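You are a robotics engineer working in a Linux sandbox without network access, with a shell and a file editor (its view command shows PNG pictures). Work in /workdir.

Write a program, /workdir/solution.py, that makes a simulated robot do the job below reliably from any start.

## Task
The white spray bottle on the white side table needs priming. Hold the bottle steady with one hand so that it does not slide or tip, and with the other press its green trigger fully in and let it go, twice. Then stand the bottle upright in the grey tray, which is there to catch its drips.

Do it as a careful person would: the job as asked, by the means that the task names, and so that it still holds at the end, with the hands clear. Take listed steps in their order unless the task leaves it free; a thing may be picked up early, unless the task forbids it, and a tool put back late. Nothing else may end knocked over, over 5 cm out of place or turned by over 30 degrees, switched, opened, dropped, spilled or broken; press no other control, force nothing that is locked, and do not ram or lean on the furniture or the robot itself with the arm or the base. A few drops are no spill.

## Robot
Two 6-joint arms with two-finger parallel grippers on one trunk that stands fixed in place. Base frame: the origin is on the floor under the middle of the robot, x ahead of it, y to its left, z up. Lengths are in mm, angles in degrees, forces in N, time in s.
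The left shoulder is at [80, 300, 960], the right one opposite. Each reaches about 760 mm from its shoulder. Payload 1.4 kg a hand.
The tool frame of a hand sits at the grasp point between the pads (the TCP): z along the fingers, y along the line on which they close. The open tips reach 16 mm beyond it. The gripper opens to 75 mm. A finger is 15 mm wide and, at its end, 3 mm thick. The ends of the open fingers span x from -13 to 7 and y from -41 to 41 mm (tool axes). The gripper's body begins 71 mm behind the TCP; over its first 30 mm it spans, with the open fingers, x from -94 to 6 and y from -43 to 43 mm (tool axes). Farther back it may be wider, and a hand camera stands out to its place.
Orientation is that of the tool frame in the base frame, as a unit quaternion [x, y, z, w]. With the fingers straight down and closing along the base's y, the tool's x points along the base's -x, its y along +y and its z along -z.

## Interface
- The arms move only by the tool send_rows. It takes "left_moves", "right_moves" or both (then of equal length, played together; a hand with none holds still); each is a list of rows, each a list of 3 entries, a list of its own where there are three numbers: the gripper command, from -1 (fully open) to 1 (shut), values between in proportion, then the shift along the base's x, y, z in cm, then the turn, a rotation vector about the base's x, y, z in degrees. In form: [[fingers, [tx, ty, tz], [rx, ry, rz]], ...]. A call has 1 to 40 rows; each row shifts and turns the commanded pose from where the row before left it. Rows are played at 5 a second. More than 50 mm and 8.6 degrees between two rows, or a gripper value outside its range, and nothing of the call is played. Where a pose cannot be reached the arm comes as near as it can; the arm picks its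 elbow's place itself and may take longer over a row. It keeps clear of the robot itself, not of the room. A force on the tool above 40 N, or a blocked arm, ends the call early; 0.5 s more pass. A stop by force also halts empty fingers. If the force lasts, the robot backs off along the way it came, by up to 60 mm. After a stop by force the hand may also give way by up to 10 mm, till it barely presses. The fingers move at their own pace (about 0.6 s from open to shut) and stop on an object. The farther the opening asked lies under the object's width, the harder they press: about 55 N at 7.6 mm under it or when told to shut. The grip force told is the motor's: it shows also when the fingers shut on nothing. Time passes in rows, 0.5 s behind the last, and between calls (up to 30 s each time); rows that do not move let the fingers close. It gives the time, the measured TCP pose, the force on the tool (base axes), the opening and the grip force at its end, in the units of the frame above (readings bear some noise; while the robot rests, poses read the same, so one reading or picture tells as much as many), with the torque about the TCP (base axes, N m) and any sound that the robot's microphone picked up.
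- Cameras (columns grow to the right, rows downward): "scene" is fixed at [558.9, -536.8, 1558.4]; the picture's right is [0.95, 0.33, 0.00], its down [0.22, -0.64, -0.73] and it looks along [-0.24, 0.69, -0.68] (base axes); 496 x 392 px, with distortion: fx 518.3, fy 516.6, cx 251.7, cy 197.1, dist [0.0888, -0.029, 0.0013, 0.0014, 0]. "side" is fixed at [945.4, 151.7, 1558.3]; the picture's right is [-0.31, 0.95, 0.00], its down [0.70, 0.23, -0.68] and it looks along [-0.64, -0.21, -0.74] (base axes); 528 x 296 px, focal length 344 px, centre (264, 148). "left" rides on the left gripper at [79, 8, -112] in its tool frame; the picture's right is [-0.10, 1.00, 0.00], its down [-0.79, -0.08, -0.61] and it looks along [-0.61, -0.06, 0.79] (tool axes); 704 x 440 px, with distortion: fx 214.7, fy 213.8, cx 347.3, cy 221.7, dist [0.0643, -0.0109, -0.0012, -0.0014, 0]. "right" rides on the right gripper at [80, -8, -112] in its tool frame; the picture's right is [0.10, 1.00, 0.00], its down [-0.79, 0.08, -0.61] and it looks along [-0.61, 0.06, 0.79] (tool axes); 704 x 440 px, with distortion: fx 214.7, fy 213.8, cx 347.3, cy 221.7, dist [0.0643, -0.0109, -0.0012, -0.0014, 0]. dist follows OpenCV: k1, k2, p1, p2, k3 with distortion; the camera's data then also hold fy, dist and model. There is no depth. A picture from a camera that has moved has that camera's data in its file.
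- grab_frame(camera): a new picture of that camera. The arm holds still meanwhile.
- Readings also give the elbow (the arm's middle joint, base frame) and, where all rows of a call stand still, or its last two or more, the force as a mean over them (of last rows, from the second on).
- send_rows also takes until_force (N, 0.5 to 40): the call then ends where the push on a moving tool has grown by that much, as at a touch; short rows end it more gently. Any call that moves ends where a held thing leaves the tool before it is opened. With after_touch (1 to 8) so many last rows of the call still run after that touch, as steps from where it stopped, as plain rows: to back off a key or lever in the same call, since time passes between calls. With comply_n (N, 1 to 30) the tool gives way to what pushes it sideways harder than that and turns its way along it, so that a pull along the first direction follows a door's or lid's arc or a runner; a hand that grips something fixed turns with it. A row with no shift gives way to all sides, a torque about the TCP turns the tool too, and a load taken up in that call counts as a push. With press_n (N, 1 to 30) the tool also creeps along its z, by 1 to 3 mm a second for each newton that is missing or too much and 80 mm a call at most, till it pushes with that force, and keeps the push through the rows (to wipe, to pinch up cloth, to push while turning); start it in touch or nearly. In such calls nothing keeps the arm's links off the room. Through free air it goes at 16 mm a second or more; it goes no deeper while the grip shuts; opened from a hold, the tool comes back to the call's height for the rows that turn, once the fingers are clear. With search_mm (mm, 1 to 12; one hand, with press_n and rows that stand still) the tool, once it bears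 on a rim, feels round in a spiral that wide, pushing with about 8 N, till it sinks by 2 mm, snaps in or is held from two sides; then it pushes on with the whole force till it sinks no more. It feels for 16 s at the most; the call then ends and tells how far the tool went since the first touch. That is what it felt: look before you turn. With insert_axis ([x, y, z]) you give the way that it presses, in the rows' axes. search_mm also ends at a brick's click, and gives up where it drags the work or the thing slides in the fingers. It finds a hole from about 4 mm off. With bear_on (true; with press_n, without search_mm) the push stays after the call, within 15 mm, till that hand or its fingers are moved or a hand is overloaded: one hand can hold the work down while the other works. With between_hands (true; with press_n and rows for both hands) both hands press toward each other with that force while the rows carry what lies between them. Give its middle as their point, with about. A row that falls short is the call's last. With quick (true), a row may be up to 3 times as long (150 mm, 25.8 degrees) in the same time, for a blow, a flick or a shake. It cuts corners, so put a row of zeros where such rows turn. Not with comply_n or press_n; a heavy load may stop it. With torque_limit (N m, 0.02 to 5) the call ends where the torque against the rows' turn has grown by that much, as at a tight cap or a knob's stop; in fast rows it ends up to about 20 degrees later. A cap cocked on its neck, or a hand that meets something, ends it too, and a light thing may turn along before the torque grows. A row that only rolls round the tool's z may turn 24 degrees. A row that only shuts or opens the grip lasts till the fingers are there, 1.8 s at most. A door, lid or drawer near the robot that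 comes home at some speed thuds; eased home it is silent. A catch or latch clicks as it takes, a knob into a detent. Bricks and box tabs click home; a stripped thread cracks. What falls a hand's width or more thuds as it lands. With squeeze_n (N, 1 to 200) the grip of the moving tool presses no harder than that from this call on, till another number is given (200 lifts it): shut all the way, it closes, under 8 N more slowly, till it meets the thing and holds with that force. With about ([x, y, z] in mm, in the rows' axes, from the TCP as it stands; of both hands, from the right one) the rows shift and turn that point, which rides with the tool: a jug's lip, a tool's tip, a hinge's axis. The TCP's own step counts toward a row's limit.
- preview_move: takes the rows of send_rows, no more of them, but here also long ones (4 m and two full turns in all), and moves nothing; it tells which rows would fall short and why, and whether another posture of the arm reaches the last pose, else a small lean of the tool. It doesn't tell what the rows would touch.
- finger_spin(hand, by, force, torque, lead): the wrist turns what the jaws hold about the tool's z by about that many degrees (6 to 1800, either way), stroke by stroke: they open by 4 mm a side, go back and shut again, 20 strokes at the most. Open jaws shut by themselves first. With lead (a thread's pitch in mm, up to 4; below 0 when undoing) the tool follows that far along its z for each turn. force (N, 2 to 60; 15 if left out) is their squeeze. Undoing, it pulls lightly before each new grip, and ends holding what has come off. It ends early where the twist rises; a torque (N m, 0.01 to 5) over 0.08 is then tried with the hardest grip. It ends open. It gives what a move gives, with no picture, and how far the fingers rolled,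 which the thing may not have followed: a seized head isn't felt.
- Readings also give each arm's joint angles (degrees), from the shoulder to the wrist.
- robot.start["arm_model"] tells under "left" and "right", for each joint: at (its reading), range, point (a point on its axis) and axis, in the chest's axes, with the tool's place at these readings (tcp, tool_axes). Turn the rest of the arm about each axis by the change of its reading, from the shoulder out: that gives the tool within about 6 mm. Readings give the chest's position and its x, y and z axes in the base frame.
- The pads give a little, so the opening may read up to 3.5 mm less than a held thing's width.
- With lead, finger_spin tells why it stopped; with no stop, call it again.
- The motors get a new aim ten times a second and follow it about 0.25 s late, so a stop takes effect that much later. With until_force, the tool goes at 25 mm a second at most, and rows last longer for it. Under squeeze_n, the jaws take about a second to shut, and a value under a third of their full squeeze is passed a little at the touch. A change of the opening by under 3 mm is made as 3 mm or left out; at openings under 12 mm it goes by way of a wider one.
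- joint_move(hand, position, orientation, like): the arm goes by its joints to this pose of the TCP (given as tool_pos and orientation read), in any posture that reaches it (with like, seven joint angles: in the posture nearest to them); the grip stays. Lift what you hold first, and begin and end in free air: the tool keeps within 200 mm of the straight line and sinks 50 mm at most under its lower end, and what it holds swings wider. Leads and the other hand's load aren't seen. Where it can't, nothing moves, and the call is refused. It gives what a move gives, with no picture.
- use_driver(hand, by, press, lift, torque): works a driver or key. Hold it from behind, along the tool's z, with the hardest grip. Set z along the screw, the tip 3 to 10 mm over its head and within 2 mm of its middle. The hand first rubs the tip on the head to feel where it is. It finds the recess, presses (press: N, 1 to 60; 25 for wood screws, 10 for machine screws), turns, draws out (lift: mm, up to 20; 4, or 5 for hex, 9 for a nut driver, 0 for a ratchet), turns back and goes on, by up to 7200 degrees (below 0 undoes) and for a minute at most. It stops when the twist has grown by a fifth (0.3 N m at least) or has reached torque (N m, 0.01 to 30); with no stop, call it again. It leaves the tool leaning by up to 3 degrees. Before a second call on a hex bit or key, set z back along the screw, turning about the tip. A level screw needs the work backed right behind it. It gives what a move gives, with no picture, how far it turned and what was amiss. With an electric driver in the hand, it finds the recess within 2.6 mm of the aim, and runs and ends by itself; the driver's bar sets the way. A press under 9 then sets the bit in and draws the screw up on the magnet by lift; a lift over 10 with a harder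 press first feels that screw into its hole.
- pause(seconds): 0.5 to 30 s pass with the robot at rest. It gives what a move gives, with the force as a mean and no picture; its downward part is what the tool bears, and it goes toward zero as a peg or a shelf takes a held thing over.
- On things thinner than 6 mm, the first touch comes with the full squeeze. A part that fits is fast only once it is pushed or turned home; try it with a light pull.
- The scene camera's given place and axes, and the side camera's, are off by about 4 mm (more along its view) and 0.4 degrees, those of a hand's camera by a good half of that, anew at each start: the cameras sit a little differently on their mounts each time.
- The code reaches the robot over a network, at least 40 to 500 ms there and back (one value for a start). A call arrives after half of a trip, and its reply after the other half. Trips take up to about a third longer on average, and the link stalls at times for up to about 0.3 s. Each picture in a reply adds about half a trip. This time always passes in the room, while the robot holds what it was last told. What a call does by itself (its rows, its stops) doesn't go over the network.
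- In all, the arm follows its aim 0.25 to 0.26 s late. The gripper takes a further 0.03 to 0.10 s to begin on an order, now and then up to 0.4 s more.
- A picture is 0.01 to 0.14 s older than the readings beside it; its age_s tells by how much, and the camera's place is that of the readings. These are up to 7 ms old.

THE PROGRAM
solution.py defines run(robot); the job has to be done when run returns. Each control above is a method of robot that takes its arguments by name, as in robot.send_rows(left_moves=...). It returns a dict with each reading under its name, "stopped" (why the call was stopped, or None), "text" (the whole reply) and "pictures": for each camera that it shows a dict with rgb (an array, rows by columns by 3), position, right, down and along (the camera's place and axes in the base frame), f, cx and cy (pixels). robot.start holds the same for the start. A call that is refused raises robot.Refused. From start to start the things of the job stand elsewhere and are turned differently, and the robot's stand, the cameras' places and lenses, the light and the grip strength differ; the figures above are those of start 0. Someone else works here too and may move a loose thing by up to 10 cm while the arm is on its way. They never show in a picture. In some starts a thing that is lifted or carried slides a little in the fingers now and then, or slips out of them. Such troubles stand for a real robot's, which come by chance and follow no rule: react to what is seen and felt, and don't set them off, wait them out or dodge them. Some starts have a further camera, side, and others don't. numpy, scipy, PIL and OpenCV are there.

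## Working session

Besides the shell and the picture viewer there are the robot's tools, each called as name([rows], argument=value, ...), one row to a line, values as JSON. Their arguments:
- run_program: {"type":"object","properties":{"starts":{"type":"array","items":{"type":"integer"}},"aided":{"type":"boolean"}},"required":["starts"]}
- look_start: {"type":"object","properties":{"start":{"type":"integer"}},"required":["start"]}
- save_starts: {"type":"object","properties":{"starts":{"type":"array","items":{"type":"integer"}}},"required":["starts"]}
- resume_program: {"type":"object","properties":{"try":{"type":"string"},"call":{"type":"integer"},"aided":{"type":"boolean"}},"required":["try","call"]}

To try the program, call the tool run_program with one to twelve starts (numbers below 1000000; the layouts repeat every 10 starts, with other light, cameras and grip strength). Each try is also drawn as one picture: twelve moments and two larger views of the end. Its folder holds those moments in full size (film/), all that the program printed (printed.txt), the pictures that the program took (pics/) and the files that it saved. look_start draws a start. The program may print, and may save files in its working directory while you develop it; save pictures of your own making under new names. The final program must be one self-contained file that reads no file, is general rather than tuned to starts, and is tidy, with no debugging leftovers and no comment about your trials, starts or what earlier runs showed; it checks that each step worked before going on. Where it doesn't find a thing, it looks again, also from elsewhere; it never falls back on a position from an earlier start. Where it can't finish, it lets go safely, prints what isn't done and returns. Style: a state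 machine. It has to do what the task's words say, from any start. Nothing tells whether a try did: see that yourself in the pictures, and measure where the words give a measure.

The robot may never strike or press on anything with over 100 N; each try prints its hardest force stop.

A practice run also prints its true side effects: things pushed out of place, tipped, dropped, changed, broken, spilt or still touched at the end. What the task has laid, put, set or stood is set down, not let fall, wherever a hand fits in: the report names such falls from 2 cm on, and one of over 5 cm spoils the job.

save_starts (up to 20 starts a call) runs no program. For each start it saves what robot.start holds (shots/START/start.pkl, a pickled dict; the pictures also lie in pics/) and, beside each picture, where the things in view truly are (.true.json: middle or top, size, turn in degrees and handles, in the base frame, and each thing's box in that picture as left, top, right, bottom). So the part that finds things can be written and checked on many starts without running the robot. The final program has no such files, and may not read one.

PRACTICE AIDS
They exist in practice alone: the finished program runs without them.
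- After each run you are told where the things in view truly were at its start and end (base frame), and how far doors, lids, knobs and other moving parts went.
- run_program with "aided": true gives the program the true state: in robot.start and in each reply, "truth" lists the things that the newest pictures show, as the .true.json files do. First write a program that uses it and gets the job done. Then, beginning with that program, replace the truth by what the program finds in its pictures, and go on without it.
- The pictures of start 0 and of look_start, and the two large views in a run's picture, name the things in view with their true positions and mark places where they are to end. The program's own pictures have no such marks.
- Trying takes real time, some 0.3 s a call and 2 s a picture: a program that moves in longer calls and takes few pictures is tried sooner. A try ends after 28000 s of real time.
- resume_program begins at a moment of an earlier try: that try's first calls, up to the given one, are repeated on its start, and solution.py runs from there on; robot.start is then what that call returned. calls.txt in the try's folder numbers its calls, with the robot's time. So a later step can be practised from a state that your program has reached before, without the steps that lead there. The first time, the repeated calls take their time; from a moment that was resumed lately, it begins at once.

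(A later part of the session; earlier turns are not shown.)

```bash
cd /workdir && cat src/h_job.py
```

```text
# ---------------------------------------------------------------- the job

State = enum.Enum("State", "RAISE SURVEY PLAN HOLD REACH_TRIGGER PRESS LET_GO PICK LIFT CARRY AIM LOWER "
                           "WITHDRAW RECOVER GIVE_UP END")
PRESSES = 2
PRESSED_WIDTHS = (38.0, 55.0)  # of fingers that squeeze the trigger home against the collar
NECK_WIDTHS = (25.0, 37.0)
MOST_SETBACKS, MOST_PICKS, MOST_STEPS = 12, 10, 250


class Job:
    """The state machine: each state is a method that returns the next state or raises a Setback."""

    def __init__(self, robot):
        self.rig = Rig(robot)
        self.bottle = self.tray = self.stamp = None
        self.presses = self.picks = self.aims = self.setbacks = 0
        self.placed = False
        self.grasps = {}      # of the hands that are at the bottle, in the order they came
        self.failures = collections.Counter()  # of each hand with each grasp
        self.attempt = None   # the hand and grasp being tried
        self.plan = None      # what the next states carry out
        self.carrier = None   # the hand that has taken the bottle up
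        self.in_hand = None   # the bottle's pose in that hand
        self.grip_picture = None  # what that hand's camera showed between the fingers
        self.origin = None    # where it stood before
        self.goal = None      # where it is to be set down

    def run(self):
        steps = {State.RAISE: self.raise_hands, State.SURVEY: self.survey, State.PLAN: self.make_plan,
                 State.HOLD: self.hold, State.REACH_TRIGGER: self.reach_trigger, State.PRESS: self.press,
                 State.LET_GO: self.let_go, State.PICK: self.pick, State.LIFT: self.lift,
                 State.CARRY: self.carry, State.AIM: self.take_aim, State.LOWER: self.lower,
                 State.WITHDRAW: self.withdraw, State.RECOVER: self.recover, State.GIVE_UP: self.give_up}
        state, count = State.RAISE, 0
        while state is not State.END:
            count += 1
            if count > MOST_STEPS or self.setbacks > MOST_SETBACKS:
                state = State.GIVE_UP
            try:
                state = steps[state]()
            except (Setback, self.rig.robot.Refused) as setback:
                print(f"{state.name}: {setback}")
                self.setbacks += 1
                self.failures[self.attempt] += 1
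                state = State.RECOVER
        undone = [f"the trigger was pressed {self.presses} of {PRESSES} times"] * (self.presses < PRESSES) \
            + ["the bottle isn't seen standing in the tray"] * (not self.placed)
        print("Not done: " + "; ".join(undone) if undone else "Done: the bottle is primed and stands in the tray.")

    # ---- looking

    def find_things(self, views):
        """Find the standing bottle, the tray and the stamp in these views."""
        found = find_bottle(views)
        if not found:
            return False
        self.bottle, kept = found
        self.rig.learn(kept)
        views = [view.behind(self.bottle) for view in updated(views, kept)]
        self.stamp = find_stamp(views)
        found = find_tray(views, self.tray, self.bottle)
        if found:
            self.tray = found[0]
        return bool(found)

    def sight(self, hand):
        """Find the standing bottle anew, and where a hand is in relation to it."""
        bottle = Thing(bottle_shape(), self.bottle.T)
        kept = locate(self.rig.look([hand, *self.rig.fixed_cameras], apply(bottle.T, COLLAR)), bottle, [0, 40])
        if hand not in names(kept) or not within(bottle.T, self.bottle.T, 20, 8):
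            raise Setback(f"the {hand} hand doesn't see the bottle where it stood")
        self.rig.learn(kept)
        self.bottle = bottle

    def close_up(self, hand):
        """Correct a hand's place before the bottle; if its picture is unclear, make sure that the bottle still stands there."""
        rig, collar = self.rig, apply(self.bottle.T, COLLAR)
        view, = rig.look([hand], collar)
        view.doubt = SIGHTED_HAND_DOUBT
        kept = locate([view], Thing(bottle_shape(), self.bottle.T, PINNED), [0, 24])
        if kept and within(kept[0].error @ view.tool, rig.tool(hand), 25, 9):
            return rig.learn(kept)
        bottle = Thing(bottle_shape(), self.bottle.T)
        if not (locate(rig.look([*rig.fixed_cameras, other(hand)], collar), bottle, [0, 20])
                and within(bottle.T, self.bottle.T, 8, 6)):
            raise Setback(f"the bottle has shifted before the {hand} hand")

    def seen_trigger(self, hand):
        view, = self.rig.look([hand], apply(self.bottle.T, COLLAR))
        return trigger_angle(lock_on(view, self.bottle, [0, 20])[1], self.bottle)

    def has_slid(self):
        """Whether the bottle shows elsewhere between the fingers than when it was last watched."""
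        view, = self.rig.look([self.carrier], self.carried()[:3, 3])
        likeness = cv2.matchTemplate(between_fingers(view), self.grip_picture[12:-12], cv2.TM_CCOEFF_NORMED)
        return abs(np.argmax(likeness) - 12) > 2 or likeness.max() < 0.8

    def watch(self):
        """Find the carried bottle and the tray in the same pictures. Returns whether both are seen."""
        rig, hand = self.rig, self.carrier
        views = rig.look([*rig.fixed_cameras, other(hand), hand], self.carried()[:3, 3])
        self.grip_picture = between_fingers(views[-1])
        bottle = Thing(bottle_shape(), self.carried())
        tray, tray_views = find_tray([view.behind(bottle) for view in views[:-1]], self.tray, bottle) or (self.tray, [])
        for drop in (0, 40):
            bottle = Thing(bottle_shape(), shifted(self.carried(), -drop * UP), LOOSE)
            bottle_views = locate(updated(views, tray_views, FITTED_DOUBT), bottle, [0, 30])
            if set(names(bottle_views)) - {hand}:
                break
        else:
            return False
        views = [view for view in views if view.name in names(tray_views + bottle_views)]
        things = [bottle] + [tray] * bool(tray_views)
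        fitted = updated(views, tray_views + bottle_views)
        fit(fitted, things, (3, 2.5, 2.5), [thing.T for thing in things] + [view.error for view in views])
        rig.learn(fitted)
        self.bottle, self.tray, self.in_hand = bottle, tray, inv(rig.tool(hand)) @ bottle.T
        return bool(tray_views)

    # ---- choosing ways

    def surroundings(self, *skins):
        if self.tray:
            skins += (apply(self.tray.T, self.tray.shape.skin),)
        if self.stamp is not None:
            skins += (STAMP_SKIN + self.stamp,)
        return Obstacles(*skins)

    def free_stops(self, start):
        """Poses in which the bottle can stand on the table, at start or on the way to the tray."""
        here, there = start[:3, 3], self.tray.T[:3, 3]
        stops = [pose(rz(yaw_of(start) + turn), (*(here + share * (there - here))[:2], TABLE_TOP))
                 for share in (0, 0.3, 0.6) for turn in range(0, 360, 15)]
        things = self.surroundings().tree
        return [B for B in stops if things.query(apply(B, BOTTLE_BASE))[0].min() > 15 and norm(B[:3, 3] - there) > 70]

    def free_carry(self, hand, in_hand, start, goal, around):
        """The bottle's poses on a free way from above start to above goal, or None."""
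        path = carry_path(hand, in_hand, start, goal, self.tray.T)
        if path and around.clearance(np.concatenate([apply(B, BOTTLE_BASE) for B in path])) > 10 \
                and around.admit(hand, goal @ inv(in_hand), 60) \
                and all(around.of_arm(hand, B @ inv(in_hand), 30) > 15 for B in path[::2]):
            return path
        return None

    def priming_plan(self):
        B, around = self.bottle.T, self.surroundings()
        for _, holder, hold, pinch in priming_ways(B, self.failures)[:150]:
            if around.admit(holder, B @ hold.T, hold.opening):
                arm = arm_skin(holder, joints_for(holder, B @ hold.T), hold.width)
                if self.surroundings(arm).admit(other(holder), B @ pinch.T, pinch.opening):
                    return holder, hold, pinch
        return None

    def carrying_plan(self, goals, costs):
        B, around = self.bottle.T, self.surroundings()
        for hand, grasp, goal in first_moves(B, self.free_stops(B), goals, costs, self.failures):
            if around.admit(hand, B @ grasp.T, grasp.opening) and self.free_carry(hand, inv(grasp.T), B, goal, around):
                return hand, grasp, goal
        raise Setback("no way to carry the bottle is within reach")

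    def way_to(self, goal):
        around = self.surroundings(self.rig.skin(other(self.carrier)))
        return self.free_carry(self.carrier, self.in_hand, self.carried(), goal, around)

    # ---- moving

    def travel(self, hand, T):
        """Take an empty hand to T through free air."""
        rig = self.rig
        if not within(rig.tool(hand), T, 40, 12):
            skins = [apply(self.bottle.T, self.bottle.shape.skin)] if self.bottle else []
            path = route(hand, rig.tool(hand), T, rig.opening[hand], self.surroundings(rig.skin(other(hand)), *skins))
            if path is None:
                raise Setback(f"the {hand} hand has no free way")
            rig.follow(hand, path)

    def approach(self, hand, grasp):
        """Bring an open hand in to a grasp, looking again at each stage."""
        rig, self.attempt = self.rig, (hand, grasp)
        rig.opening[hand] = grasp.opening
        self.travel(hand, standoff(hand, self.bottle.T @ grasp.T)[0])
        self.sight(hand)
        self.grasps[hand] = grasp
        for back, mm in ((75, 15), (40, 8), (0, 6)):
            rig.settle(hand, backed(self.bottle.T @ grasp.T, back), mm)
            self.close_up(hand)
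        rig.settle(hand, self.bottle.T @ grasp.T, 5)

    def post_watcher(self, hand):
        """Bring the free hand's camera to where it sees the goal, out of the carrying arm's way."""
        rig, watcher = self.rig, other(hand)
        path = carry_path(hand, self.in_hand, self.bottle.T, self.goal, self.tray.T) or [self.bottle.T]
        poses = path[::3] + [self.goal]
        tools = [B @ inv(self.in_hand) for B in poses]
        postures = [joints_for(hand, T) for T in tools + [standoff(hand, tools[-1])[0]]]
        arms = [arm_skin(hand, q, 60) for q in postures if q is not None]
        swept = self.surroundings(*arms, *[apply(B, self.bottle.shape.skin[::7]) for B in poses])
        options = vantages(watcher, self.goal[:3, 3], cKDTree(np.concatenate(arms[-2:])), rig.fixed_cameras["scene"])
        for T in options + [lookout[watcher] for lookout in LOOKOUTS]:
            if swept.of_arm(watcher, T, FULL_OPENING) > 55:
                return self.travel(watcher, T)
        raise Setback("the free hand has no place out of the way")

    def carried(self):
        return self.rig.tool(self.carrier) @ self.in_hand

    def convey(self, path):
        """Lead the carried bottle from where it is along these poses."""
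        tools = [B @ inv(self.in_hand) for B in [self.carried()] + path]
        self.rig.convey(self.carrier, tools, apply(self.in_hand, BOTTLE_MASS_CENTRE))

    def bring(self, B, mm, tries=3):
        """Bring the carried bottle straight to B, making up for what the soft arm falls short by."""
        for _ in range(tries):
            if not within(self.carried(), B, 2.5, 1.5):
                self.convey(between(self.carried(), B, mm)[1:])

    def check_hold(self):
        holder, hold, _ = self.plan
        if abs(self.rig.width(holder) - hold.width) > 7 or not self.rig.holds(holder):
            raise Setback("the bottle isn't held")

    # ---- the states

    def raise_hands(self):
        for hand in HANDS:
            self.rig.line(hand, pose(aim(0, 42), (380, self.rig.tool(hand)[1, 3], 1160)), 30)
        return State.SURVEY

    def survey(self):
        for lookout in LOOKOUTS:
            for hand in HANDS:
                self.rig.opening[hand] = FULL_OPENING
                self.travel(hand, lookout[hand])
            if self.find_things(self.rig.look([*self.rig.fixed_cameras, *HANDS], np.array([560, 0, TABLE_TOP]))):
                return State.PLAN
        raise Setback("the standing bottle or the tray isn't found")

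    def make_plan(self):
        self.placed = in_tray(self.bottle.T, self.tray.T)
        if self.presses < PRESSES:
            self.plan = self.priming_plan()
            if self.plan:
                return State.HOLD
            goals = [B for B in self.free_stops(self.bottle.T) if not within(B, self.bottle.T, 20, 10)]
            costs = np.array([5 / max([way[0] for way in priming_ways(B, {})], default=0.01) for B in goals])
        elif self.placed:
            return State.END
        else:
            goals, costs = tray_poses(self.tray.T)
        if not goals or self.picks >= MOST_PICKS:
            return State.GIVE_UP
        self.plan = self.carrying_plan(goals, costs)
        return State.PICK

    def hold(self):
        holder, hold, _ = self.plan
        self.approach(holder, hold)
        self.rig.grip(holder, 0)
        self.check_hold()
        return State.REACH_TRIGGER

    def reach_trigger(self):
        holder, _, pinch = self.plan
        self.approach(other(holder), pinch)
        return State.PRESS

    def press(self):
        hand = other(self.plan[0])
        self.check_hold()
        self.rig.grip(hand, 0)
        angle = self.seen_trigger(hand)
        felt = PRESSED_WIDTHS[0] < self.rig.width(hand) < PRESSED_WIDTHS[1]
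        if not (felt if angle is None else angle >= TRIGGER_TRAVEL - (6 if felt else 0)):
            raise Setback("the trigger didn't go fully in")
        self.presses += 1
        return State.LET_GO

    def let_go(self):
        hand = other(self.plan[0])
        self.rig.grip(hand, FULL_OPENING)
        for _ in range(2):
            self.rig.settle(hand, self.bottle.T @ self.plan[2].T, 5)
            self.close_up(hand)
            if (self.seen_trigger(hand) or 0) <= 2:
                return State.PRESS if self.presses < PRESSES else State.WITHDRAW
        raise Setback("the trigger didn't come back")

    def pick(self):
        rig = self.rig
        hand, grasp, self.goal = self.plan
        self.picks, self.aims = self.picks + 1, 0
        self.approach(hand, grasp)
        rig.grip(hand, 0)
        if not (rig.holds(hand) and NECK_WIDTHS[0] < rig.width(hand) < NECK_WIDTHS[1]):
            raise Setback("the fingers didn't close on the neck")
        self.origin, self.in_hand = self.bottle.T, inv(rig.tool(hand)) @ self.bottle.T
        self.post_watcher(hand)
        self.carrier, self.attempt = hand, None
        return State.LIFT

    def lift(self):
        above = borne(self.carried(), self.tray.T)
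        self.rig.bear(self.carrier, apply(self.in_hand, BOTTLE_MASS_CENTRE))
        self.bring(above, 14)
        return State.AIM

    def take_aim(self):
        """Look at the carried bottle and the tray, and choose between carrying on and setting down."""
        tray = self.tray.T
        for_tray = in_tray(self.goal, tray)
        if not (self.watch() or self.watch()) and for_tray:
            raise Setback("the carried bottle or the tray isn't seen")
        if for_tray:
            half_turns = round(wrap(yaw_of(tray) - yaw_of(self.tray.T)) / 180)
            self.goal = self.tray.T @ pose(rz(180 * half_turns)) @ inv(tray) @ self.goal
        elif self.surroundings().tree.query(apply(self.goal, BOTTLE_BASE))[0].min() < 8:
            raise Setback("the place to set the bottle down isn't free")
        above = borne(self.goal, self.tray.T)
        if not within(self.carried(), above, 25, 12):
            self.aims = 0
            return State.CARRY
        self.aims += 1
        if within(self.carried(), above, *((4, 2.5) if for_tray else (12, 4))):
            return State.LOWER
        if self.aims > 3:
            if tilt_of(self.carried()) < 5 and (not for_tray or base_margin(self.carried(), self.tray.T) > 4):
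                return State.LOWER
            raise Setback("the bottle doesn't come to rest over its place")
        self.bring(above, 10)
        return State.AIM

    def carry(self):
        """Go on toward the goal; look again on having risen before the tray, or where the bottle slides."""
        path = self.way_to(self.goal)
        if path is None:
            raise Setback("the way to set the bottle down isn't free")
        if self.carried()[2, 3] < path[0][2, 3] - 7:
            self.bring(path[0], 12, tries=2)
        for before, B in zip(path, path[1:]):
            rising = B[2, 3] > before[2, 3]
            self.bring(B, 30, tries=3 if rising or B is path[-1] else 1)
            if rising or self.has_slid():
                break
        return State.AIM

    def lower(self):
        for height, tries in ((27, 3), (12, 2), (-3, 1)):
            if self.carried()[2, 3] > self.goal[2, 3] + height:
                self.bring(shifted(self.goal, height * UP), 7, tries)
        self.rig.bear(self.carrier, None)
        self.watch()
        if self.carried()[2, 3] - self.goal[2, 3] > 9 or tilt_of(self.carried()) > 7:
            raise Setback("the bottle doesn't stand flat")
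        self.carrier = None
        return State.WITHDRAW

    def withdraw(self):
        rig = self.rig
        for hand in reversed(list(self.grasps)):
            rig.grip(hand, self.grasps[hand].opening)
            T = rig.tool(hand)
            rig.line(hand, backed(T, 40), 8)
            rig.line(hand, backed(T, 75), 12)
            del self.grasps[hand]
            rig.line(hand, standoff(hand, T)[0], 20)
            self.travel(hand, LOOKOUTS[0][hand])
        return State.SURVEY

    def recover(self):
        """With the bottle in the hand, take it back to the table; else clear the hands and look again."""
        rig, hand = self.rig, self.carrier
        rig.pause()
        if not (hand and rig.holds(hand)):
            self.carrier = None
            rig.command.clear()
            return State.WITHDRAW
        self.watch()
        if hand not in rig.command or self.carried()[2, 3] < TABLE_TOP + 6:
            return State.LIFT
        stops = sorted(self.free_stops(self.origin), key=lambda B: norm(departure(B, self.carried(), B[:3, 3])))
        self.goal = next(filter(self.way_to, stops), None)
        return State.GIVE_UP if self.goal is None else State.CARRY

    def give_up(self):
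        """Set down what is carried where it stood before, and take the hands away."""
        rig, hand = self.rig, self.carrier
        with contextlib.suppress(Setback, rig.robot.Refused):
            if hand and rig.holds(hand):
                rig.bear(hand, apply(self.in_hand, BOTTLE_MASS_CENTRE))
                for B in (upright(self.carried(), OVER_RIM), upright(self.origin, OVER_RIM), self.origin):
                    self.bring(B, 12)
                rig.bear(hand, None)
        with contextlib.suppress(Setback, rig.robot.Refused):
            self.withdraw()
        return State.END


def run(robot):
    Job(robot).run()
```

```bash
cd /workdir && cat src/d_vision.py src/e_find.py
```

```text
# ---------------------------------------------------------------- vision

FIXED_CAMERA_DOUBT = np.array([5.0, 5.0, 5.0, 0.4, 0.4, 0.4])
HAND_DOUBT = np.array([10.0, 10.0, 12.0, 3.0, 3.0, 3.0])
SIGHTED_HAND_DOUBT = np.array([4.0, 4.0, 4.0, 0.7, 0.7, 0.7])
FITTED_DOUBT = np.array([2.0, 2.0, 2.0, 0.2, 0.2, 0.2])
STANDING = np.array([60.0, 60.0, 1.0, 0.1, 0.1, 25.0])  # freedom of a thing that stands
NEARLY_KNOWN = np.array([2.0, 2.0, 0.5, 0.1, 0.1, 1.0])
LOOSE = np.array([30.0, 30.0, 30.0, 8.0, 8.0, 12.0])    # freedom of a thing that is carried
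PINNED = np.full(6, 0.01)


def sample(image, uv):
    """Interpolated image values at pixel places of any shape; 0 outside the picture."""
    uv = np.asarray(uv, np.float32)
    rows = uv.reshape(-1, uv.shape[-2], 2)
    values = np.concatenate([cv2.remap(image, rows[i:i + 30000], None, cv2.INTER_LINEAR)
                             for i in range(0, len(rows), 30000)])
    return values.reshape(uv.shape[:-1] + image.shape[2:])


def greenness(rgb):
    return (rgb[..., 1] - np.maximum(rgb[..., 0], rgb[..., 2])) / (rgb.sum(-1) + 30)


def paint(mask, uv, value):
    cv2.fillConvexPoly(mask, np.round(cv2.convexHull(uv.astype(np.float32)) * 16).astype(np.int32),
                       value, shift=4)


def grown(mask, pixels):
    return cv2.dilate(mask, np.ones((2 * pixels + 1, 2 * pixels + 1), np.uint8))


class Thing:
    """A shape, where it is believed to be, and how freely a fit may move it."""

    def __init__(self, shape, T, doubt=STANDING):
        self.shape, self.T, self.doubt = shape, T, doubt


class View:
    """A picture. Its camera truly is at error @ read; a fit estimates that error."""

    def __init__(self, name, picture, readings):
        self.name, self.readings = name, readings
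        self.image = cv2.GaussianBlur(picture["rgb"].astype(np.float32), (0, 0), 0.6)
        self.size = np.array(self.image.shape[1::-1])
        self.light = self.image.mean(-1)
        white = np.median(self.image[self.light >= np.percentile(self.light, 70)], 0) + 1
        self.green = np.clip((greenness(self.image * (white.mean() / white)) - 0.015) / 0.1, 0, 1)
        self.focal = np.array([picture["f"], picture.get("fy", picture["f"])])
        self.centre = np.array([picture["cx"], picture["cy"]])
        self.dist = np.array(picture.get("dist", np.zeros(5)), float)
        axes = np.array([picture["right"], picture["down"], picture["along"]], float).T
        self.read = pose(Rotation.from_matrix(axes).as_matrix(), picture["position"])
        self.error = np.eye(4)
        self.hidden = np.zeros(self.light.shape, np.uint8)
        self.pivot, self.doubt = self.read[:3, 3], FIXED_CAMERA_DOUBT
        if name in HANDS:
            self.tool = read_tool(readings, name)
            self.pivot, self.doubt = self.tool[:3, 3], HAND_DOUBT
            self.tcp_pixel = np.round(self.project(self.pivot)).astype(int)
            self.settle_on_fingers()

    @property
    def T(self):
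        return self.error @ self.read

    def pixels(self, points):
        """Pixel places of points in the camera's frame."""
        z = np.maximum(points[..., 2], 5.0)
        x, y = points[..., 0] / z, points[..., 1] / z
        k1, k2, p1, p2, k3 = self.dist
        r2 = np.minimum(x * x + y * y, 4.5)
        gain = 1 + r2 * (k1 + r2 * (k2 + r2 * k3))
        return np.stack([x * gain + 2 * p1 * x * y + p2 * (r2 + 2 * x * x),
                         y * gain + 2 * p2 * x * y + p1 * (r2 + 2 * y * y)], -1) * self.focal + self.centre

    def project(self, points):
        return self.pixels(apply(inv(self.T), points))

    def settle_on_fingers(self):
        """Correct the hand camera's mount by where its own fingers show."""
        pieces = finger_pieces(self.readings[self.name + "_grip_width"])
        fingers = Thing(Shape([(p, DARK) for p in pieces], seen_above=-32), self.tool, PINNED)
        doubt, self.doubt = self.doubt, np.array([1.5, 1.5, 1.5, 0.2, 0.2, 0.2])
        fit([self], [fingers], (5, 4, 3, 2))
        self.read, self.error, self.doubt = self.T, np.eye(4), doubt

    def hide_robot(self, point, tools):
        """Mark the pixels where an arm, its tool at the given pose, may cover point."""
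        far = norm(point - self.T[:3, 3]) + 30
        for hand in HANDS:
            links = link_frames(hand, read_joints(self.readings, hand))[:3]
            pieces = finger_pieces(self.readings[hand + "_grip_width"])
            if hand == self.name:
                pieces = [apply(self.error @ self.tool, p) for p in pieces + PALM_PIECES[:2]]
            else:
                pieces = [apply(tools[hand], p) for p in pieces + PALM_PIECES]
                pieces += [apply(T, p) for T, group in zip(links, LINK_PIECES) for p in group]
            mask = np.zeros_like(self.hidden)
            for corners in pieces:
                seen = apply(inv(self.T), corners)
                if seen[:, 2].min() > 15 and (hand == self.name or norm(seen.mean(0)) < far):
                    paint(mask, self.pixels(seen), 1)
            self.hidden |= grown(mask, 2 if hand == self.name else 4)

    def behind(self, *things):
        """A copy of this view in which these things hide what lies behind them."""
        view = copy.copy(self)
        for thing in things:
            mask = np.zeros_like(self.hidden)
            for corners, _ in thing.shape.pieces:
                paint(mask, self.project(apply(thing.T, corners)), 1)
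            view.hidden = view.hidden | grown(mask, 4)
        return view

    def shows(self, uv):
        """Which of these pixel places lie in the picture, uncovered."""
        inside = ((uv > 4) & (uv < self.size - 5)).all(-1)
        u, v = np.moveaxis(np.clip(np.round(uv), 0, self.size - 1).astype(int), -1, 0)
        return inside & (self.hidden[v, u] == 0)


class Outline:
    """The visible edges of a thing in a view: base-frame points, pixel normals and kinds."""

    def __init__(self, view, thing, spacing=3.0):
        to_camera = inv(view.T) @ thing.T
        colours = np.zeros_like(view.hidden)
        edges = []
        for corners, colour in sorted(thing.shape.pieces,
                                      key=lambda p: -norm(apply(to_camera, p[0].mean(0)))):
            seen = apply(to_camera, corners)
            if seen[:, 2].min() > 10:
                uv = view.pixels(seen)
                paint(colours, uv, colour)
                hull = corners[cv2.convexHull(uv.astype(np.float32), returnPoints=False)[:, 0]]
                edges.append(np.c_[hull, np.roll(hull, -1, 0), np.full(len(hull), colour)])
        eye = inv(to_camera)[:3, 3]
        for a, b, normal, away in thing.shape.borders:
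            if normal @ (eye - a) > 0.3 * norm(eye - a):
                edges.append([np.r_[a, b, 0] if np.cross(b - a, away) @ normal > 0 else np.r_[b, a, 0]])
        edges = np.concatenate(edges + [np.zeros((1, 7))])
        steps = view.pixels(apply(to_camera, edges[:, 3:6])) - view.pixels(apply(to_camera, edges[:, :3]))
        lengths = np.clip(norm(steps, axis=1), 1e-6, 600)
        ends = np.cumsum(lengths)
        along = np.arange(spacing / 2, ends[-1], spacing)
        k = np.searchsorted(ends, along)
        t = ((ends[k] - along) / lengths[k])[:, None]
        local, kind = edges[k, :3] * t + edges[k, 3:6] * (1 - t), edges[k, 6]
        uv = view.pixels(apply(to_camera, local))
        normals = steps[k, ::-1] * [1, -1] / norm(steps[k], axis=1)[:, None]
        inner, outer = (colours[tuple(np.clip(np.round(uv + d * normals), 0, view.size - 1).astype(int).T[::-1])]
                        for d in (-1.5, 2.0))
        keep = np.where(kind == 0, (inner == WHITE) & (outer == WHITE), (inner == kind) & (outer != kind))
        keep &= view.shows(uv) & (local[:, 2] > thing.shape.seen_above)
        for side, half, top in thing.shape.labels:
            keep &= (kind != WHITE) | (side * local[:, 1] < 0) | (abs(local[:, 0]) > half) | (local[:, 2] > top)
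        self.view, self.local, self.uv = view, local[keep], uv[keep]
        self.points = apply(thing.T, self.local)
        self.normals = np.where((outer == GREEN)[:, None], -normals, normals)[keep]
        self.kind = np.where((kind == 0) | (outer == GREEN), GREEN, kind)[keep]

    def __len__(self):
        return len(self.kind)

    def evidence(self, uv, gap=2.0):
        """How much the picture looks like these edges, were they at uv: about 1 each if so."""
        view, inside, outside = self.view, uv - gap * self.normals, uv + gap * self.normals
        green_in, green_out = sample(view.green, inside), sample(view.green, outside)
        light_in, light_out = sample(view.light, inside), sample(view.light, outside)
        contrast = (light_out - light_in) / (np.maximum(light_in, light_out) + 10)
        white = np.clip(abs(contrast) / 0.2, 0, 1) * np.clip((light_in - 45) / 40, 0, 1) * (1 - green_out)
        dark = np.clip(contrast / 0.25, -1, 1)
        return np.select([self.kind == GREEN, self.kind == WHITE], [green_in - green_out, white], dark) \
            * view.shows(uv)

    def score(self, motions, gap=2.0, white=0.3):
        """Summed evidence for each rigid motion of the thing."""
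        if not len(self):
            return np.zeros(len(motions))
        M = inv(self.view.T) @ motions
        weights = np.where(self.kind == WHITE, white, 1.0)
        return np.concatenate([
            self.evidence(self.view.pixels(self.points @ part[:, :3, :3].transpose(0, 2, 1)
                                           + part[:, None, :3, 3]), gap) @ weights
            for part in np.array_split(M, len(M) * len(self) // 200000 + 1)])

    def only(self, which):
        part = copy.copy(self)
        for field in ("local", "uv", "points", "normals", "kind"):
            setattr(part, field, getattr(self, field)[which])
        return part

    def find(self, reach):
        """Per point: how far along its normal the matching edge lies (px), and a weight."""
        steps = np.arange(-reach - 1, reach + 1.1, 0.5)
        uv = self.uv + steps[:, None, None] * self.normals
        colours = sample(self.view.image, uv)
        slope = norm(colours[2:] - colours[:-2], axis=-1)
        peak = (slope[1:-1] >= slope[:-2]) & (slope[1:-1] >= slope[2:])
        match = np.clip(self.evidence(uv[2:-2]) * 1.5, 0, 1) * np.clip(slope[1:-1] / 12, 0, 1) * peak
        best = np.argmax(match * slope[1:-1] ** 0.4 * np.exp(-0.5 * (steps[2:-2, None] / reach) ** 2), 0)
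        each = np.arange(len(self))
        before, at, after = slope[best, each], slope[best + 1, each], slope[best + 2, each]
        fine = 0.25 * np.clip((after - before) / np.maximum(2 * at - before - after, 1e-3), -1, 1)
        return steps[best + 2] + fine, match[best, each] * np.where(self.kind == WHITE, 0.5, 1.0)


def departure(T, prior, pivot):
    """The twist about pivot that carries prior to T."""
    D = T @ inv(prior)
    return np.r_[apply(D, pivot) - pivot, rotvec(D[:3, :3])]


def fit(views, things, reaches, priors=None):
    """Move things and cameras, each within its doubt, till the outlines lie on the pictures' edges.

    A thing may hide those listed after it."""
    priors = priors or [thing.T for thing in things] + [view.error for view in views]
    stiffness = np.concatenate([item.doubt for item in things + views]) ** -2.0
    for reach in reaches:
        states = [thing.T for thing in things] + [view.error for view in views]
        pivots = [thing.T[:3, 3] for thing in things] + [view.pivot for view in views]
        A = np.diag(stiffness)
        b = -stiffness * np.concatenate([departure(*x) for x in zip(states, priors, pivots)])
        for (i, thing), (j, view) in itertools.product(enumerate(things), enumerate(views, len(things))):
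            outline = Outline(view.behind(*things[:i]), thing)
            if len(outline) < 4:
                continue
            offset, weight = outline.find(reach)
            weight = 0.5 * weight / (1 + (offset / (0.3 * reach)) ** 2)
            slopes = np.stack([((view.project(outline.points + 0.1 * axis) - outline.uv)
                                * outline.normals).sum(1) / 0.1 for axis in np.eye(3)], 1)
            J = np.zeros((len(outline), len(b)))
            for k, sign in ((i, 1), (j, -1)):
                J[:, 6 * k:6 * k + 6] = sign * np.c_[slopes, np.radians(np.cross(outline.points - pivots[k], slopes))]
            A += J.T @ (J * weight[:, None])
            b += J.T @ (weight * offset)
        moves = [twist(x, pivot) for x, pivot in zip(np.linalg.solve(A, b).reshape(-1, 6), pivots)]
        for thing, move in zip(things, moves):
            thing.T = move @ thing.T
        for view, move in zip(views, moves[len(things):]):
            view.error = move @ view.error


# ---------------------------------------------------------------- finding things

COLLAR = np.array([0.0, 0.0, 225.0])
TABLE_X, TABLE_Y = np.arange(230.0, 900, 8), np.arange(-520.0, 520, 8)


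def steps_to(limit, step):
    return step * np.arange(-round(limit / step), round(limit / step) + 1)


def align(view, thing, spread, thorough=True):
    """Move a camera by about spread mm at most, so that the thing's outline suits its picture.

    Returns the evidence for the thing."""
    anchor = apply(thing.T, COLLAR * (thing.shape is not tray_shape()))
    distance = norm(anchor - view.T[:3, 3])
    gap = max(1.5, 3 * view.focal[0] / distance)
    outline = Outline(view, thing, spacing=1.5 * gap)
    first = outline.only(outline.kind != WHITE)
    if len(first) < 6:
        return 0.0
    if thorough and np.sum(first.local[:, 2] > 190) > 20:
        first = outline.only(outline.local[:, 2] > 190)
    every = len(first) // 70 + 1
    along = (anchor - view.T[:3, 3]) / distance
    across = np.cross(along, UP) / norm(np.cross(along, UP))
    sideways = steps_to(spread, 1.3 * gap * distance / view.focal[0])
    shifts = box(sideways, sideways, steps_to(0.7 * spread * thorough, 0.08 * distance))
    motions = np.tile(np.eye(4), (len(shifts), 1, 1))
    motions[:, :3, 3] = shifts @ [across, np.cross(along, across), along]
    scores = every * first.only(slice(0, None, every)).score(motions, gap)
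    scores *= np.exp(-0.15 * (norm(shifts, axis=1) / spread) ** 2)
    if thorough:
        turns = np.array([twist(np.r_[0, 0, 0, turn], anchor) for turn in
                          box(steps_to(9, 1.5), steps_to(6, 2), [0]) @ [np.cross(UP, across), across, UP]])
        motions = (motions[np.argsort(scores)[-8:], None] @ turns).reshape(-1, 4, 4)
        every = len(outline) // 200 + 1
        scores = every * outline.only(slice(0, None, every)).score(motions, gap)
    view.error = inv(motions[np.argmax(scores)]) @ view.error
    return scores.max()


def table_grid(height):
    return box(TABLE_X, TABLE_Y, [TABLE_TOP + height]).reshape(len(TABLE_X), len(TABLE_Y), 3)


def colour_votes(view, mask, heights):
    """For each place on the table: how near the mask is to where these heights above it show."""
    nearest = cv2.distanceTransform((~mask).astype(np.uint8), cv2.DIST_L2, 3)
    votes = 1.0
    for points in map(table_grid, heights):
        uv, distance = view.project(points), norm(points - view.T[:3, 3], axis=-1)
        miss = sample(nearest, uv) * distance / view.focal[0] / (8 + np.radians(view.doubt[3]) * distance)
        votes = votes * np.where(view.shows(uv), 0.05 + 1 / (1 + miss ** 2), 0.25)
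    return votes


def bottle_votes(view):
    return colour_votes(view, view.green > 0.5, (COLLAR[2] - 5, 60))


def stamp_votes(view):
    red, green, blue = np.moveaxis(view.image, -1, 0)
    return colour_votes(view, (red - blue > 0.13 * (red + blue) + 6) & (red > green), (15, 60))


def tray_votes(view):
    """For each place on the table: how much darker it is than the white top on most sides of it."""
    uv = view.project(table_grid(TRAY_HEIGHT / 2))
    seen = view.shows(uv).astype(np.float32)
    light = sample(view.light, uv) * seen
    light = np.clip(light / (np.percentile(light, 90) + 1), 0, 1)
    share = cv2.blur(seen, (11, 11))
    middle = cv2.blur(light, (11, 11)) / np.maximum(share, 0.1)
    padded = np.pad(np.where(seen, light, 0.7), 13)
    ring = np.round(oval(0, 12.5, 12.5, count=16)[:, :2]).astype(int)
    around = np.sort([np.roll(padded, step, (0, 1))[13:-13, 13:-13] for step in ring], 0)[3]
    return np.clip(around - middle, 0, 0.3) * share ** 2


def best_places(votes, count):
    """The peaks of a vote over the table, the highest first."""
    votes = cv2.GaussianBlur(votes, (0, 0), 1)
    places = []
    for _ in range(count):
        i, j = np.unravel_index(np.argmax(votes), votes.shape)
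        places.append(np.array([TABLE_X[i], TABLE_Y[j], TABLE_TOP]))
        votes[np.hypot(TABLE_X[:, None] - TABLE_X[i], TABLE_Y - TABLE_Y[j]) < 70] = 0
    return places


def agreement(view, thing):
    """How many points of the outline the picture confirms, and how many there are."""
    outline = Outline(view, thing)
    if len(outline) < 4:
        return np.zeros(2)
    offset, weight = outline.find(2.5)
    worth = np.where(outline.kind == WHITE, 0.25, 1.0)
    return np.array([worth @ ((abs(offset) < 1.3) & (weight > 0.2)), worth.sum()])


def merit(counts, shape):
    return counts[0] - 0.75 * shape.share * counts[1]


def convincing(counts, shape):
    return counts[0] >= max(10, shape.share * counts[1])


def names(views):
    return [view.name for view in views]


def updated(views, fitted, doubt=None):
    """Copies of the views, with the camera errors of those that have been fitted."""
    views = [copy.copy(view) for view in views]
    for view, source in itertools.product(views, fitted):
        if view.name == source.name:
            view.error, view.doubt = source.error, view.doubt if doubt is None else doubt
    return views


def lock_on(view, thing, spreads):
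    """A copy of the view, its camera moved to where the picture suits the thing best."""
    trials = []
    for spread in spreads:
        trial, pinned = copy.copy(view), Thing(thing.shape, thing.T, PINNED)
        if spread:
            align(trial, pinned, spread)
        trial.doubt = np.maximum(view.doubt, [spread] * 3 + [spread / 12] * 3)
        fit([trial], [pinned], (6, 4, 3, 2.5), [thing.T, view.error])
        trial.doubt = view.doubt
        trials.append((agreement(trial, thing), trial))
    return max(trials, key=lambda trial: merit(trial[0], thing.shape))


def locate(views, thing, spreads):
    """Correct a thing's pose by the views that show it near there. Returns those views."""
    locks = [(view, *lock_on(view, thing, spreads)) for view in views]
    locks = [(view, locked) for view, counts, locked in locks if convincing(counts, thing.shape)]
    kept = [locked for _, locked in locks]
    if kept:
        fit(kept, [thing], (5, 4, 3, 2.5, 2.5), [thing.T] + [view.error for view, _ in locks])
    return kept


def search(views, shape, places, yaws):
    """Seek a standing thing near these places. Returns it and the views that show it, or None."""
    best, found = 0.0, None
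    for place in places:
        scores = np.array([sum(align(copy.copy(view), Thing(shape, pose(rz(yaw), place)), 48, False)
                               for view in views) for yaw in yaws])
        peaks = np.flatnonzero((scores >= np.roll(scores, 1)) & (scores >= np.roll(scores, -1)))
        for k in sorted(peaks, key=lambda k: -scores[k])[:3]:
            thing = Thing(shape, pose(rz(yaws[k]), place))
            if not locate(views, thing, [48]):
                continue
            kept = locate(views, thing, [0, 32])
            unconfirmed = [view for view in views if view.name not in names(kept)]
            counts = sum(agreement(view, thing) for view in kept + unconfirmed)
            if kept and counts[0] > 35 and merit(counts, shape) > best:
                best, found = merit(counts, shape), (thing, kept)
        if found and len(found[1]) > len(views) / 2 and best > 50:
            break
    return found


def find_bottle(views):
    places = best_places(sum(map(bottle_votes, views)), 4)
    return search(views, bottle_shape(), places, np.arange(0, 360, 20))


def find_tray(views, expected, bottle):
    """Seek the tray where it is expected, then all over the table and under the bottle."""
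    if expected:
        tray = Thing(tray_shape(), expected.T)
        kept = locate(views, tray, [0, 32])
        if len(kept) >= 2 and convincing(sum(agreement(view, tray) for view in kept), tray.shape):
            return tray, kept
    places = best_places(sum(map(tray_votes, views)), 4) + [np.r_[bottle.T[:2, 3], TABLE_TOP]]
    return search(views, tray_shape(), places, np.arange(0, 180, 12))


def find_stamp(views):
    votes = sum(map(stamp_votes, views))
    return best_places(votes, 1)[0] if votes.max() > 0.45 * len(views) else None


def trigger_angle(view, bottle):
    """How far the picture shows the trigger pressed, or None where it doesn't show it well."""
    angles = np.arange(0, TRIGGER_TRAVEL + 1, 2.0)
    scores = []
    for angle in angles:
        outline = Outline(view, Thing(bottle_shape(angle), bottle.T), spacing=1.5)
        trigger = outline.only((outline.local[:, 0] > 20) & (abs(outline.local[:, 2] - 215) < 20))
        scores.append(trigger.evidence(trigger.uv[None], 1.5).sum() / max(len(trigger), 25) if len(trigger) else 0)
    return angles[np.argmax(scores)] if max(scores) > 0.3 else None


def between_fingers(view):
    """The brightness down the strip of a hand's picture that lies between its fingers."""
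    u, v = view.tcp_pixel
    return np.log(view.light[v - 50:v + 50, u - 8:u + 8].mean(1) + 10)
```

```bash
cd /workdir && cat dev/probe.py dev/mk.sh dev/base.py dev/ed.py dev/q1.py dev/g3.py dev/resume.py
```

```text
# ======== development probe (never part of the final program)
import pickle, time, traceback
np.set_printoptions(precision=1, suppress=True, linewidth=200)
import io
LOG = []; DETAIL = io.StringIO(); _print = print
def print(*a, file=None):
    _print(*a, file=DETAIL)
    if file is None or VERBOSE > 1: _print(*a)
def _thing(tr, n, key='centre'):
    l = [t for t in tr or [] if t['name'] == n and key in t]
    return l[0] if l else None
def _tb(tr):
    b = _thing(tr, 'spray bottle')
    if not b: return None
    R = rz(b['yaw'] + 180)
    return pose(R, np.array(b['centre']) + R @ [-2.3, 0, -135])
def _desc(g): return f'az{yaw_of(g.T@pose(ry(-90))):.0f}/p{np.degrees(np.arcsin(-g.T[2,2])):.0f}/w{g.width}'
class _Spy:
    def __init__(s, r): s.r, s.start, s.Refused, s.last, s.n = r, r.start, r.Refused, r.start, 0
    def send_rows(s, **k):
        s.last = s.r.send_rows(**k); s.n += 1; return s.last
    def joint_move(s, **k):
        s.last = s.r.joint_move(**k); s.n += 1; return s.last
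    def pause(s, **k):
        s.last = s.r.pause(**k); s.n += 1; return s.last
    def grab_frame(s, **k):
        r = s.r.grab_frame(**k); s.n += 1; c = k['camera']; J = s.job
        p = dict(r['pictures'][c]); p['jpg'] = cv2.imencode('.png', p.pop('rgb'))[1]
        LOG.append(dict(n=s.n, state=J._st, cam=c, pic=p, truth=r.get('truth'), r={a: b for a, b in J.rig.readings.items() if a not in ('pictures', 'text', 'truth')},
                        offset={h: inv(J.rig.read(h)) @ J.rig.tool(h) for h in HANDS}, camerr=dict(J.rig.camera_error), B=J.bottle and J.bottle.T, tray=J.tray and J.tray.T, in_hand=J.in_hand, carrier=J.carrier))
        if r.get('truth'): s.truth = r['truth']
        return r
def _tell(J, tag):
    tr = J.rig.robot.last.get('truth'); out = [f'#{J.rig.robot.n} {J.rig.readings["time"]:.0f}s', tag]
    if J.bottle:
        B = J.carried() if J.carrier else J.bottle.T; out += ['B', B[:3, 3], f'{yaw_of(B):.0f} t{tilt_of(B):.1f}']
        b = _thing(tr, 'spray bottle')
        if b: out += ['| true', _tb(tr)[:3, 3], f'{wrap(b["yaw"]+180):.0f} t{b["tilt"]}']
        t = _thing(tr, 'spray bottle trigger', 'now')
        if t and t['now'] > .5: out += ['trig', t['now']]
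        for h, g in J.grasps.items():
            G = B @ g.T
            out += ['|', h[0], apply(inv(G), J.rig.tool(h)[:3, 3]), rotvec((inv(G) @ J.rig.tool(h))[:3, :3]), f'w{J.rig.width(h)} f{J.rig.readings[h+"_finger_force"]}']
    print(*out, file=DETAIL)
def _wrap(name, after=None):
    f = getattr(Job, name)
    def g(J, *a, **k):
        if after is None: J._st = name
        r = f(J, *a, **k)
        if after: after(J, r, *a)
        else:
            if name == 'make_plan' and r in (State.HOLD, State.PICK):
                print(f'#{J.rig.robot.n} plan', J.plan[0], _desc(J.plan[1]), _desc(J.plan[2]) if r is State.HOLD else (J.plan[2][:3, 3], round(yaw_of(J.plan[2]))))
                print('   tray', J.tray.T[:2, 3], round(yaw_of(J.tray.T)), 'stamp', J.stamp, file=DETAIL)
            elif name not in ('raise_hands', 'make_plan'): _tell(J, name)
        return r
    setattr(Job, name, g)
for _n in 'raise_hands survey make_plan hold reach_trigger press let_go pick lift carry take_aim lower withdraw recover give_up'.split(): _wrap(_n)
if VERBOSE:
    _wrap('sight', lambda J, r, h, *c: _tell(J, f'  sight {h[0]} dq {J.rig.misreading[h].errors} {J.rig.misreading[h].rest[:3,3]}'))
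    _wrap('close_up', lambda J, r, h: _tell(J, f'  close {h[0]} dq {J.rig.misreading[h].errors}'))
    _wrap('watch', lambda J, r: _tell(J, f'  watch tray {J.tray.T[:2,3]} {yaw_of(J.tray.T):.0f} F{J.rig.readings[J.carrier+"_wrist_force"]}'))
    _wrap('bring', lambda J, r, B, *a: _tell(J, f'  bring {B[:3,3]}'))
    _wrap('has_slid', lambda J, r: r and _tell(J, '  slid!'))
    _wrap('seen_trigger', lambda J, r, h: print('   angle', r, file=DETAIL))
HOPS = []
_hop = Rig.hop
def _logged_hop(rig, hand, command, expected):
    q0 = read_joints(rig.readings, hand); c0 = joints_for(hand, rig.command[hand]) if hand in rig.command else None
    try: _hop(rig, hand, command, expected)
    finally: HOPS.append(dict(n=rig.robot.n, st=rig.robot.job._st, hand=hand, q0=q0, c0=c0, c=joints_for(hand, command), want=joints_for(hand, expected), q=read_joints(rig.readings, hand), in_hand=rig.robot.job.in_hand, t=rig.readings['time']))
Rig.hop = _logged_hop
def run(robot):
    spy = _Spy(robot); J = spy.job = Job(spy); J._st = ''; t = time.process_time()
    try: J.run()
    except Exception: print(traceback.format_exc())
    print('cpu', round(time.process_time() - t), 'pictures', len(LOG), 'setbacks', J.setbacks)
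    pickle.dump(LOG, open('log.pkl', 'wb')); pickle.dump(HOPS, open('hops.pkl', 'wb')); open('detail.txt', 'w').write(DETAIL.getvalue())
#!/bin/bash
# usage: dev/mk.sh [verbose level] ; without argument: the final program
cd /workdir; python - "$@" <<'PY'
import glob,sys
parts=[open(f).read().strip('\n') for f in ['src/_head.py']+sorted(glob.glob('src/[a-z]_*.py'))]
s=parts[0]+'\n\n'+'\n\n\n'.join(parts[1:])+'\n'
if len(sys.argv)>1: s+=f'\nVERBOSE={sys.argv[1]}\n'+open('dev/probe.py').read()
open('solution.py','w').write(s)
PY
python -c "import solution" && wc -l solution.py
import sys,json,pickle,time,glob,os; sys.path.insert(0,'/workdir')
from mont import mont
for _f in ['/workdir/src/_head.py']+sorted(glob.glob('/workdir/src/[a-z]_*.py')): exec(compile(open(_f).read(),_f,'exec'))
np.set_printoptions(precision=1,suppress=True,linewidth=190)
def thing(tr,n,key='centre'): return [t for t in tr if t['name']==n and key in t][0]
def true_bottle(tr):
    b=thing(tr,'spray bottle');R=rz(b['yaw']+180)
    return pose(R,np.array(b['centre'])+R@[-2.3,0,-135])
def true_tray(tr):
    b=thing(tr,'housing tray');return pose(rz(b['yaw']),np.array(b['centre'])-[0,0,14])
def start_truth(i): return sum([json.load(open(f))['things'] for f in glob.glob(f'/workdir/shots/{i}/pics/*.true.json')],[])
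def draw(view,things,S=3,flip=True,pad=12,full=False):
    os_=[Outline(view.behind(*things[:i]),t) for i,t in enumerate(things)];os_=[o for o in os_ if len(o)]
    q=np.concatenate([o.uv for o in os_]) if os_ and not full else np.array([[0,0],view.size])
    lo=np.maximum(q.min(0)-pad,0).astype(int);hi=(q.max(0)+pad).astype(int)
    im=view.image[lo[1]:hi[1],lo[0]:hi[0],::-1].astype(np.uint8).copy()
    h=view.hidden[lo[1]:hi[1],lo[0]:hi[0]];im[(h>0)&(cv2.erode(h,np.ones((3,3),np.uint8))==0)]=(255,80,0)
    im=cv2.resize(im,None,fx=S,fy=S,interpolation=cv2.INTER_CUBIC)
    for o in os_:
        off,w=o.find(2.5)
        for u,ok in zip((o.uv-lo+.5)*S-.5,(abs(off)<1.3)&(w>.2)): cv2.circle(im,tuple(np.round(u).astype(int)),max(1,S//2),(0,0,255) if ok else (0,255,255),-1)
    return im[::-1,::-1].copy() if flip and view.name in HANDS else im
def tools(r): return {h:read_tool(r,h) for h in HANDS}

def load(run): return pickle.load(open(f'/workdir/runs/{run}/log.pkl','rb'))
def logged_view(e,point=None,learnt=True):
    p=dict(e['pic']);p['rgb']=cv2.imdecode(p['jpg'],1);v=View(e['cam'],p,e['r'])
    T={h:read_tool(e['r'],h)@(e['offset'][h] if learnt else np.eye(4)) for h in HANDS}
    if v.name in HANDS: v.error=T[v.name]@inv(v.tool)
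    elif learnt and v.name in e['camerr']: v.error,v.doubt=e['camerr'][v.name],FITTED_DOUBT
    v.hide_robot(np.array([560,0,TABLE_TOP]) if point is None else point,T);return v
def groups(L):
    G=[]
    for e in L:
        if G and e['n']==G[-1][-1]['n']+1 and e['cam'] not in [x['cam'] for x in G[-1]]: G[-1].append(e)
        else: G.append([e])
    return G
def fitw(ims,h=300): return np.hstack([cv2.resize(i,None,fx=h/i.shape[0],fy=h/i.shape[0],interpolation=cv2.INTER_AREA) for i in ims])
def stack(rows):
    w=max(r.shape[1] for r in rows);return np.vstack([np.pad(r,((0,0),(0,w-r.shape[1]),(0,0))) for r in rows])
def sub(f,a,b,n=1):
    s=open(f).read(); assert s.count(a)>=1,(f,a); open(f,'w').write(s.replace(a,b) if n==0 else s.replace(a,b,n))
def span(f,a,b,new):
    s=open(f).read(); i=s.index(a); j=s.index(b,i) if b else len(s); open(f,'w').write(s[:i]+new+s[j:])
exec(open('/workdir/dev/p2.py').read().split("if __name__")[0])
for n,L in (('hold',HOLDS),('pinch',TRIGGER_PINCHES),('inline',IN_LINE_GRASPS),('side',SIDE_GRASPS)):
    print(n,[desc(g) for g in L])
for i in range(10):
    J=job(i);W=priming_ways(J.bottle.T,{});p=J.priming_plan()
    print(i,p and (p[0],desc(p[1]),desc(p[2])),'|',[(round(w[0],1),w[1][0],desc(w[2]),desc(w[3]),round(standoff(w[1],J.bottle.T@w[2].T)[1]),round(standoff(other(w[1]),J.bottle.T@w[3].T)[1]),round(gap_between(w[2],w[3]))) for w in W[:2]])
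exec(open('/workdir/dev/base.py').read())
from scipy.optimize import minimize
def eqs(c): return ConvexHull(c).equations
F=finger_pieces(75);HULL=[eqs(np.concatenate(F[:5])),eqs(np.concatenate(F[5:]))]
S=skin([c for c,_ in bottle_shape().pieces],1.5);S=S[S[:,2]>140]
HS=skin([np.concatenate(F[:5]),np.concatenate(F[5:])],2.0);HS=HS[HS[:,2]>-45];tree=cKDTree(S)
face_v=np.array([(x,z) for z,x0,x1,_ in FINGER_SECTIONS[:3] for x in (x0,x1)]);face_h=np.array([(x,z) for z,x0,x1,_ in FINGER_SECTIONS for x in (x0,x1)])
def overlap(face,P):
    D=(face[:,None]-P[None,:,[0,2]][0][None]).reshape(-1,2) if False else (face[:,None,:]-P[None,:,:][:,:,[0,2]]).reshape(-1,2)
    return -eqs(D)[:,2].max()
trig=lambda a:apply(trigger_pose(a),slab(*TRIGGER_SLABS[1][1:]))
def metrics(T):
    I=inv(T);P=apply(I,S);P=P[P[:,2]>-45]
    sd=np.min([(P@E[:,:3].T+E[:,3]).max(1) for E in HULL],0);B=apply(T,P)
    horn=sd[(B[:,0]<-12)&(B[:,2]>227)].min();nozzle=sd[(B[:,0]>12)&(B[:,2]>240)].min();sh=sd[B[:,2]<186].min()
    lat=37.5-abs(P[(B[:,2]>186)&(B[:,2]<227)&(P[:,0]<9)][:,1]).max()
    ev=min(overlap(face_v,apply(I,trig(a))) for a in (0,20));eh=min(overlap(face_h,apply(I,trig(a))) for a in (0,20))
    rear=overlap(face_v,apply(I,np.array([[0,0,188],[0.1,0.1,228.],[.1,-.1,200]])))
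    return np.array([horn+1.5,nozzle+1.5,sh,lat,ev,eh,rear])
def G(az,p,x,z,short,roll=0): return pose(aim(az,p,roll),np.array([x,0,z])-short*rz(az)[:,0])
if __name__=='__main__':
  print('horn nozzle shoulder lateral | engage visual, hull, rear')
  for az,p,z,s in [(90,0,196,0),(90,14,196,5.6),(100,20,196,6)]: print('old',az,p,metrics(G(az,p,14.5,z,s)))
  for az in (70,75,80,85):
    for p in (-8,0,5,10):
      for useroll in (1,):
        def f(x):
            m=metrics(G(az,p,*x[:3],x[3]*useroll));v=np.array([m[0],m[1],m[2],m[3]+1,(m[4]+m[5])/2-3,m[6]-1]);return np.log(np.exp(-v/1.0).sum())
        r=minimize(f,[14.5,190,0,0],method='Nelder-Mead',options=dict(maxfev=150,initial_simplex=np.array([14.5,190,0,0])+np.r_[np.zeros((1,4)),np.diag([2,4,3,5])]))
        print(az,p,r.x*[1,1,1,useroll],round(-r.fun,1),metrics(G(az,p,*r.x[:3],r.x[3]*useroll)))
"""usage: resume.py TRY CALL experiment.py : builds solution.py = src + restored job + experiment"""
import sys,pickle,glob,numpy as np
tr,call,exp=sys.argv[1],int(sys.argv[2]),sys.argv[3]
L=pickle.load(open(f'/workdir/runs/{tr}/log.pkl','rb'))
e=[x for x in L if x['n']>call][0] if len(sys.argv)>4 else [x for x in L if x['n']<=call][-1]
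cams={x['cam']:list(x['pic']['position']) for x in L if x['cam'] in('scene','side')}
def A(x): return 'None' if x is None else f'np.array({np.asarray(x).tolist()})'
parts=[open(f).read().strip('\n') for f in ['src/_head.py']+sorted(glob.glob('src/[a-z]_*.py'))]
s='\n\n\n'.join(parts)+'\nVERBOSE=2\n'+open('dev/probe.py').read()
s+=f'''
def restored(robot):
    spy=_Spy(robot); spy.start=dict(robot.start,pictures={{k:dict(position=v) for k,v in {cams}.items()}})
    J=spy.job=Job(spy); J._st='x'
    J.bottle=Thing(bottle_shape(),{A(e['B'])}); J.tray=Thing(tray_shape(),{A(e['tray'])})
    for h,O in {{'left':{A(e['offset']['left'])},'right':{A(e['offset']['right'])}}}.items(): J.rig.misreading[h].learn(J.rig.read(h),J.rig.read(h)@O)
    J.rig.camera_error={{{','.join(repr(k)+':'+A(v) for k,v in e['camerr'].items())}}}
    J.in_hand={A(e['in_hand'])}; J.presses=2
    return J
def run(robot):
    J=restored(robot)
    try: experiment(J,J.rig)
    except Exception: print(traceback.format_exc()[-400:]); _tell(J,'end')
    pickle.dump(LOG, open('log.pkl', 'wb'))
'''+open(exp).read()
open('/workdir/solution.py','w').write(s)
```

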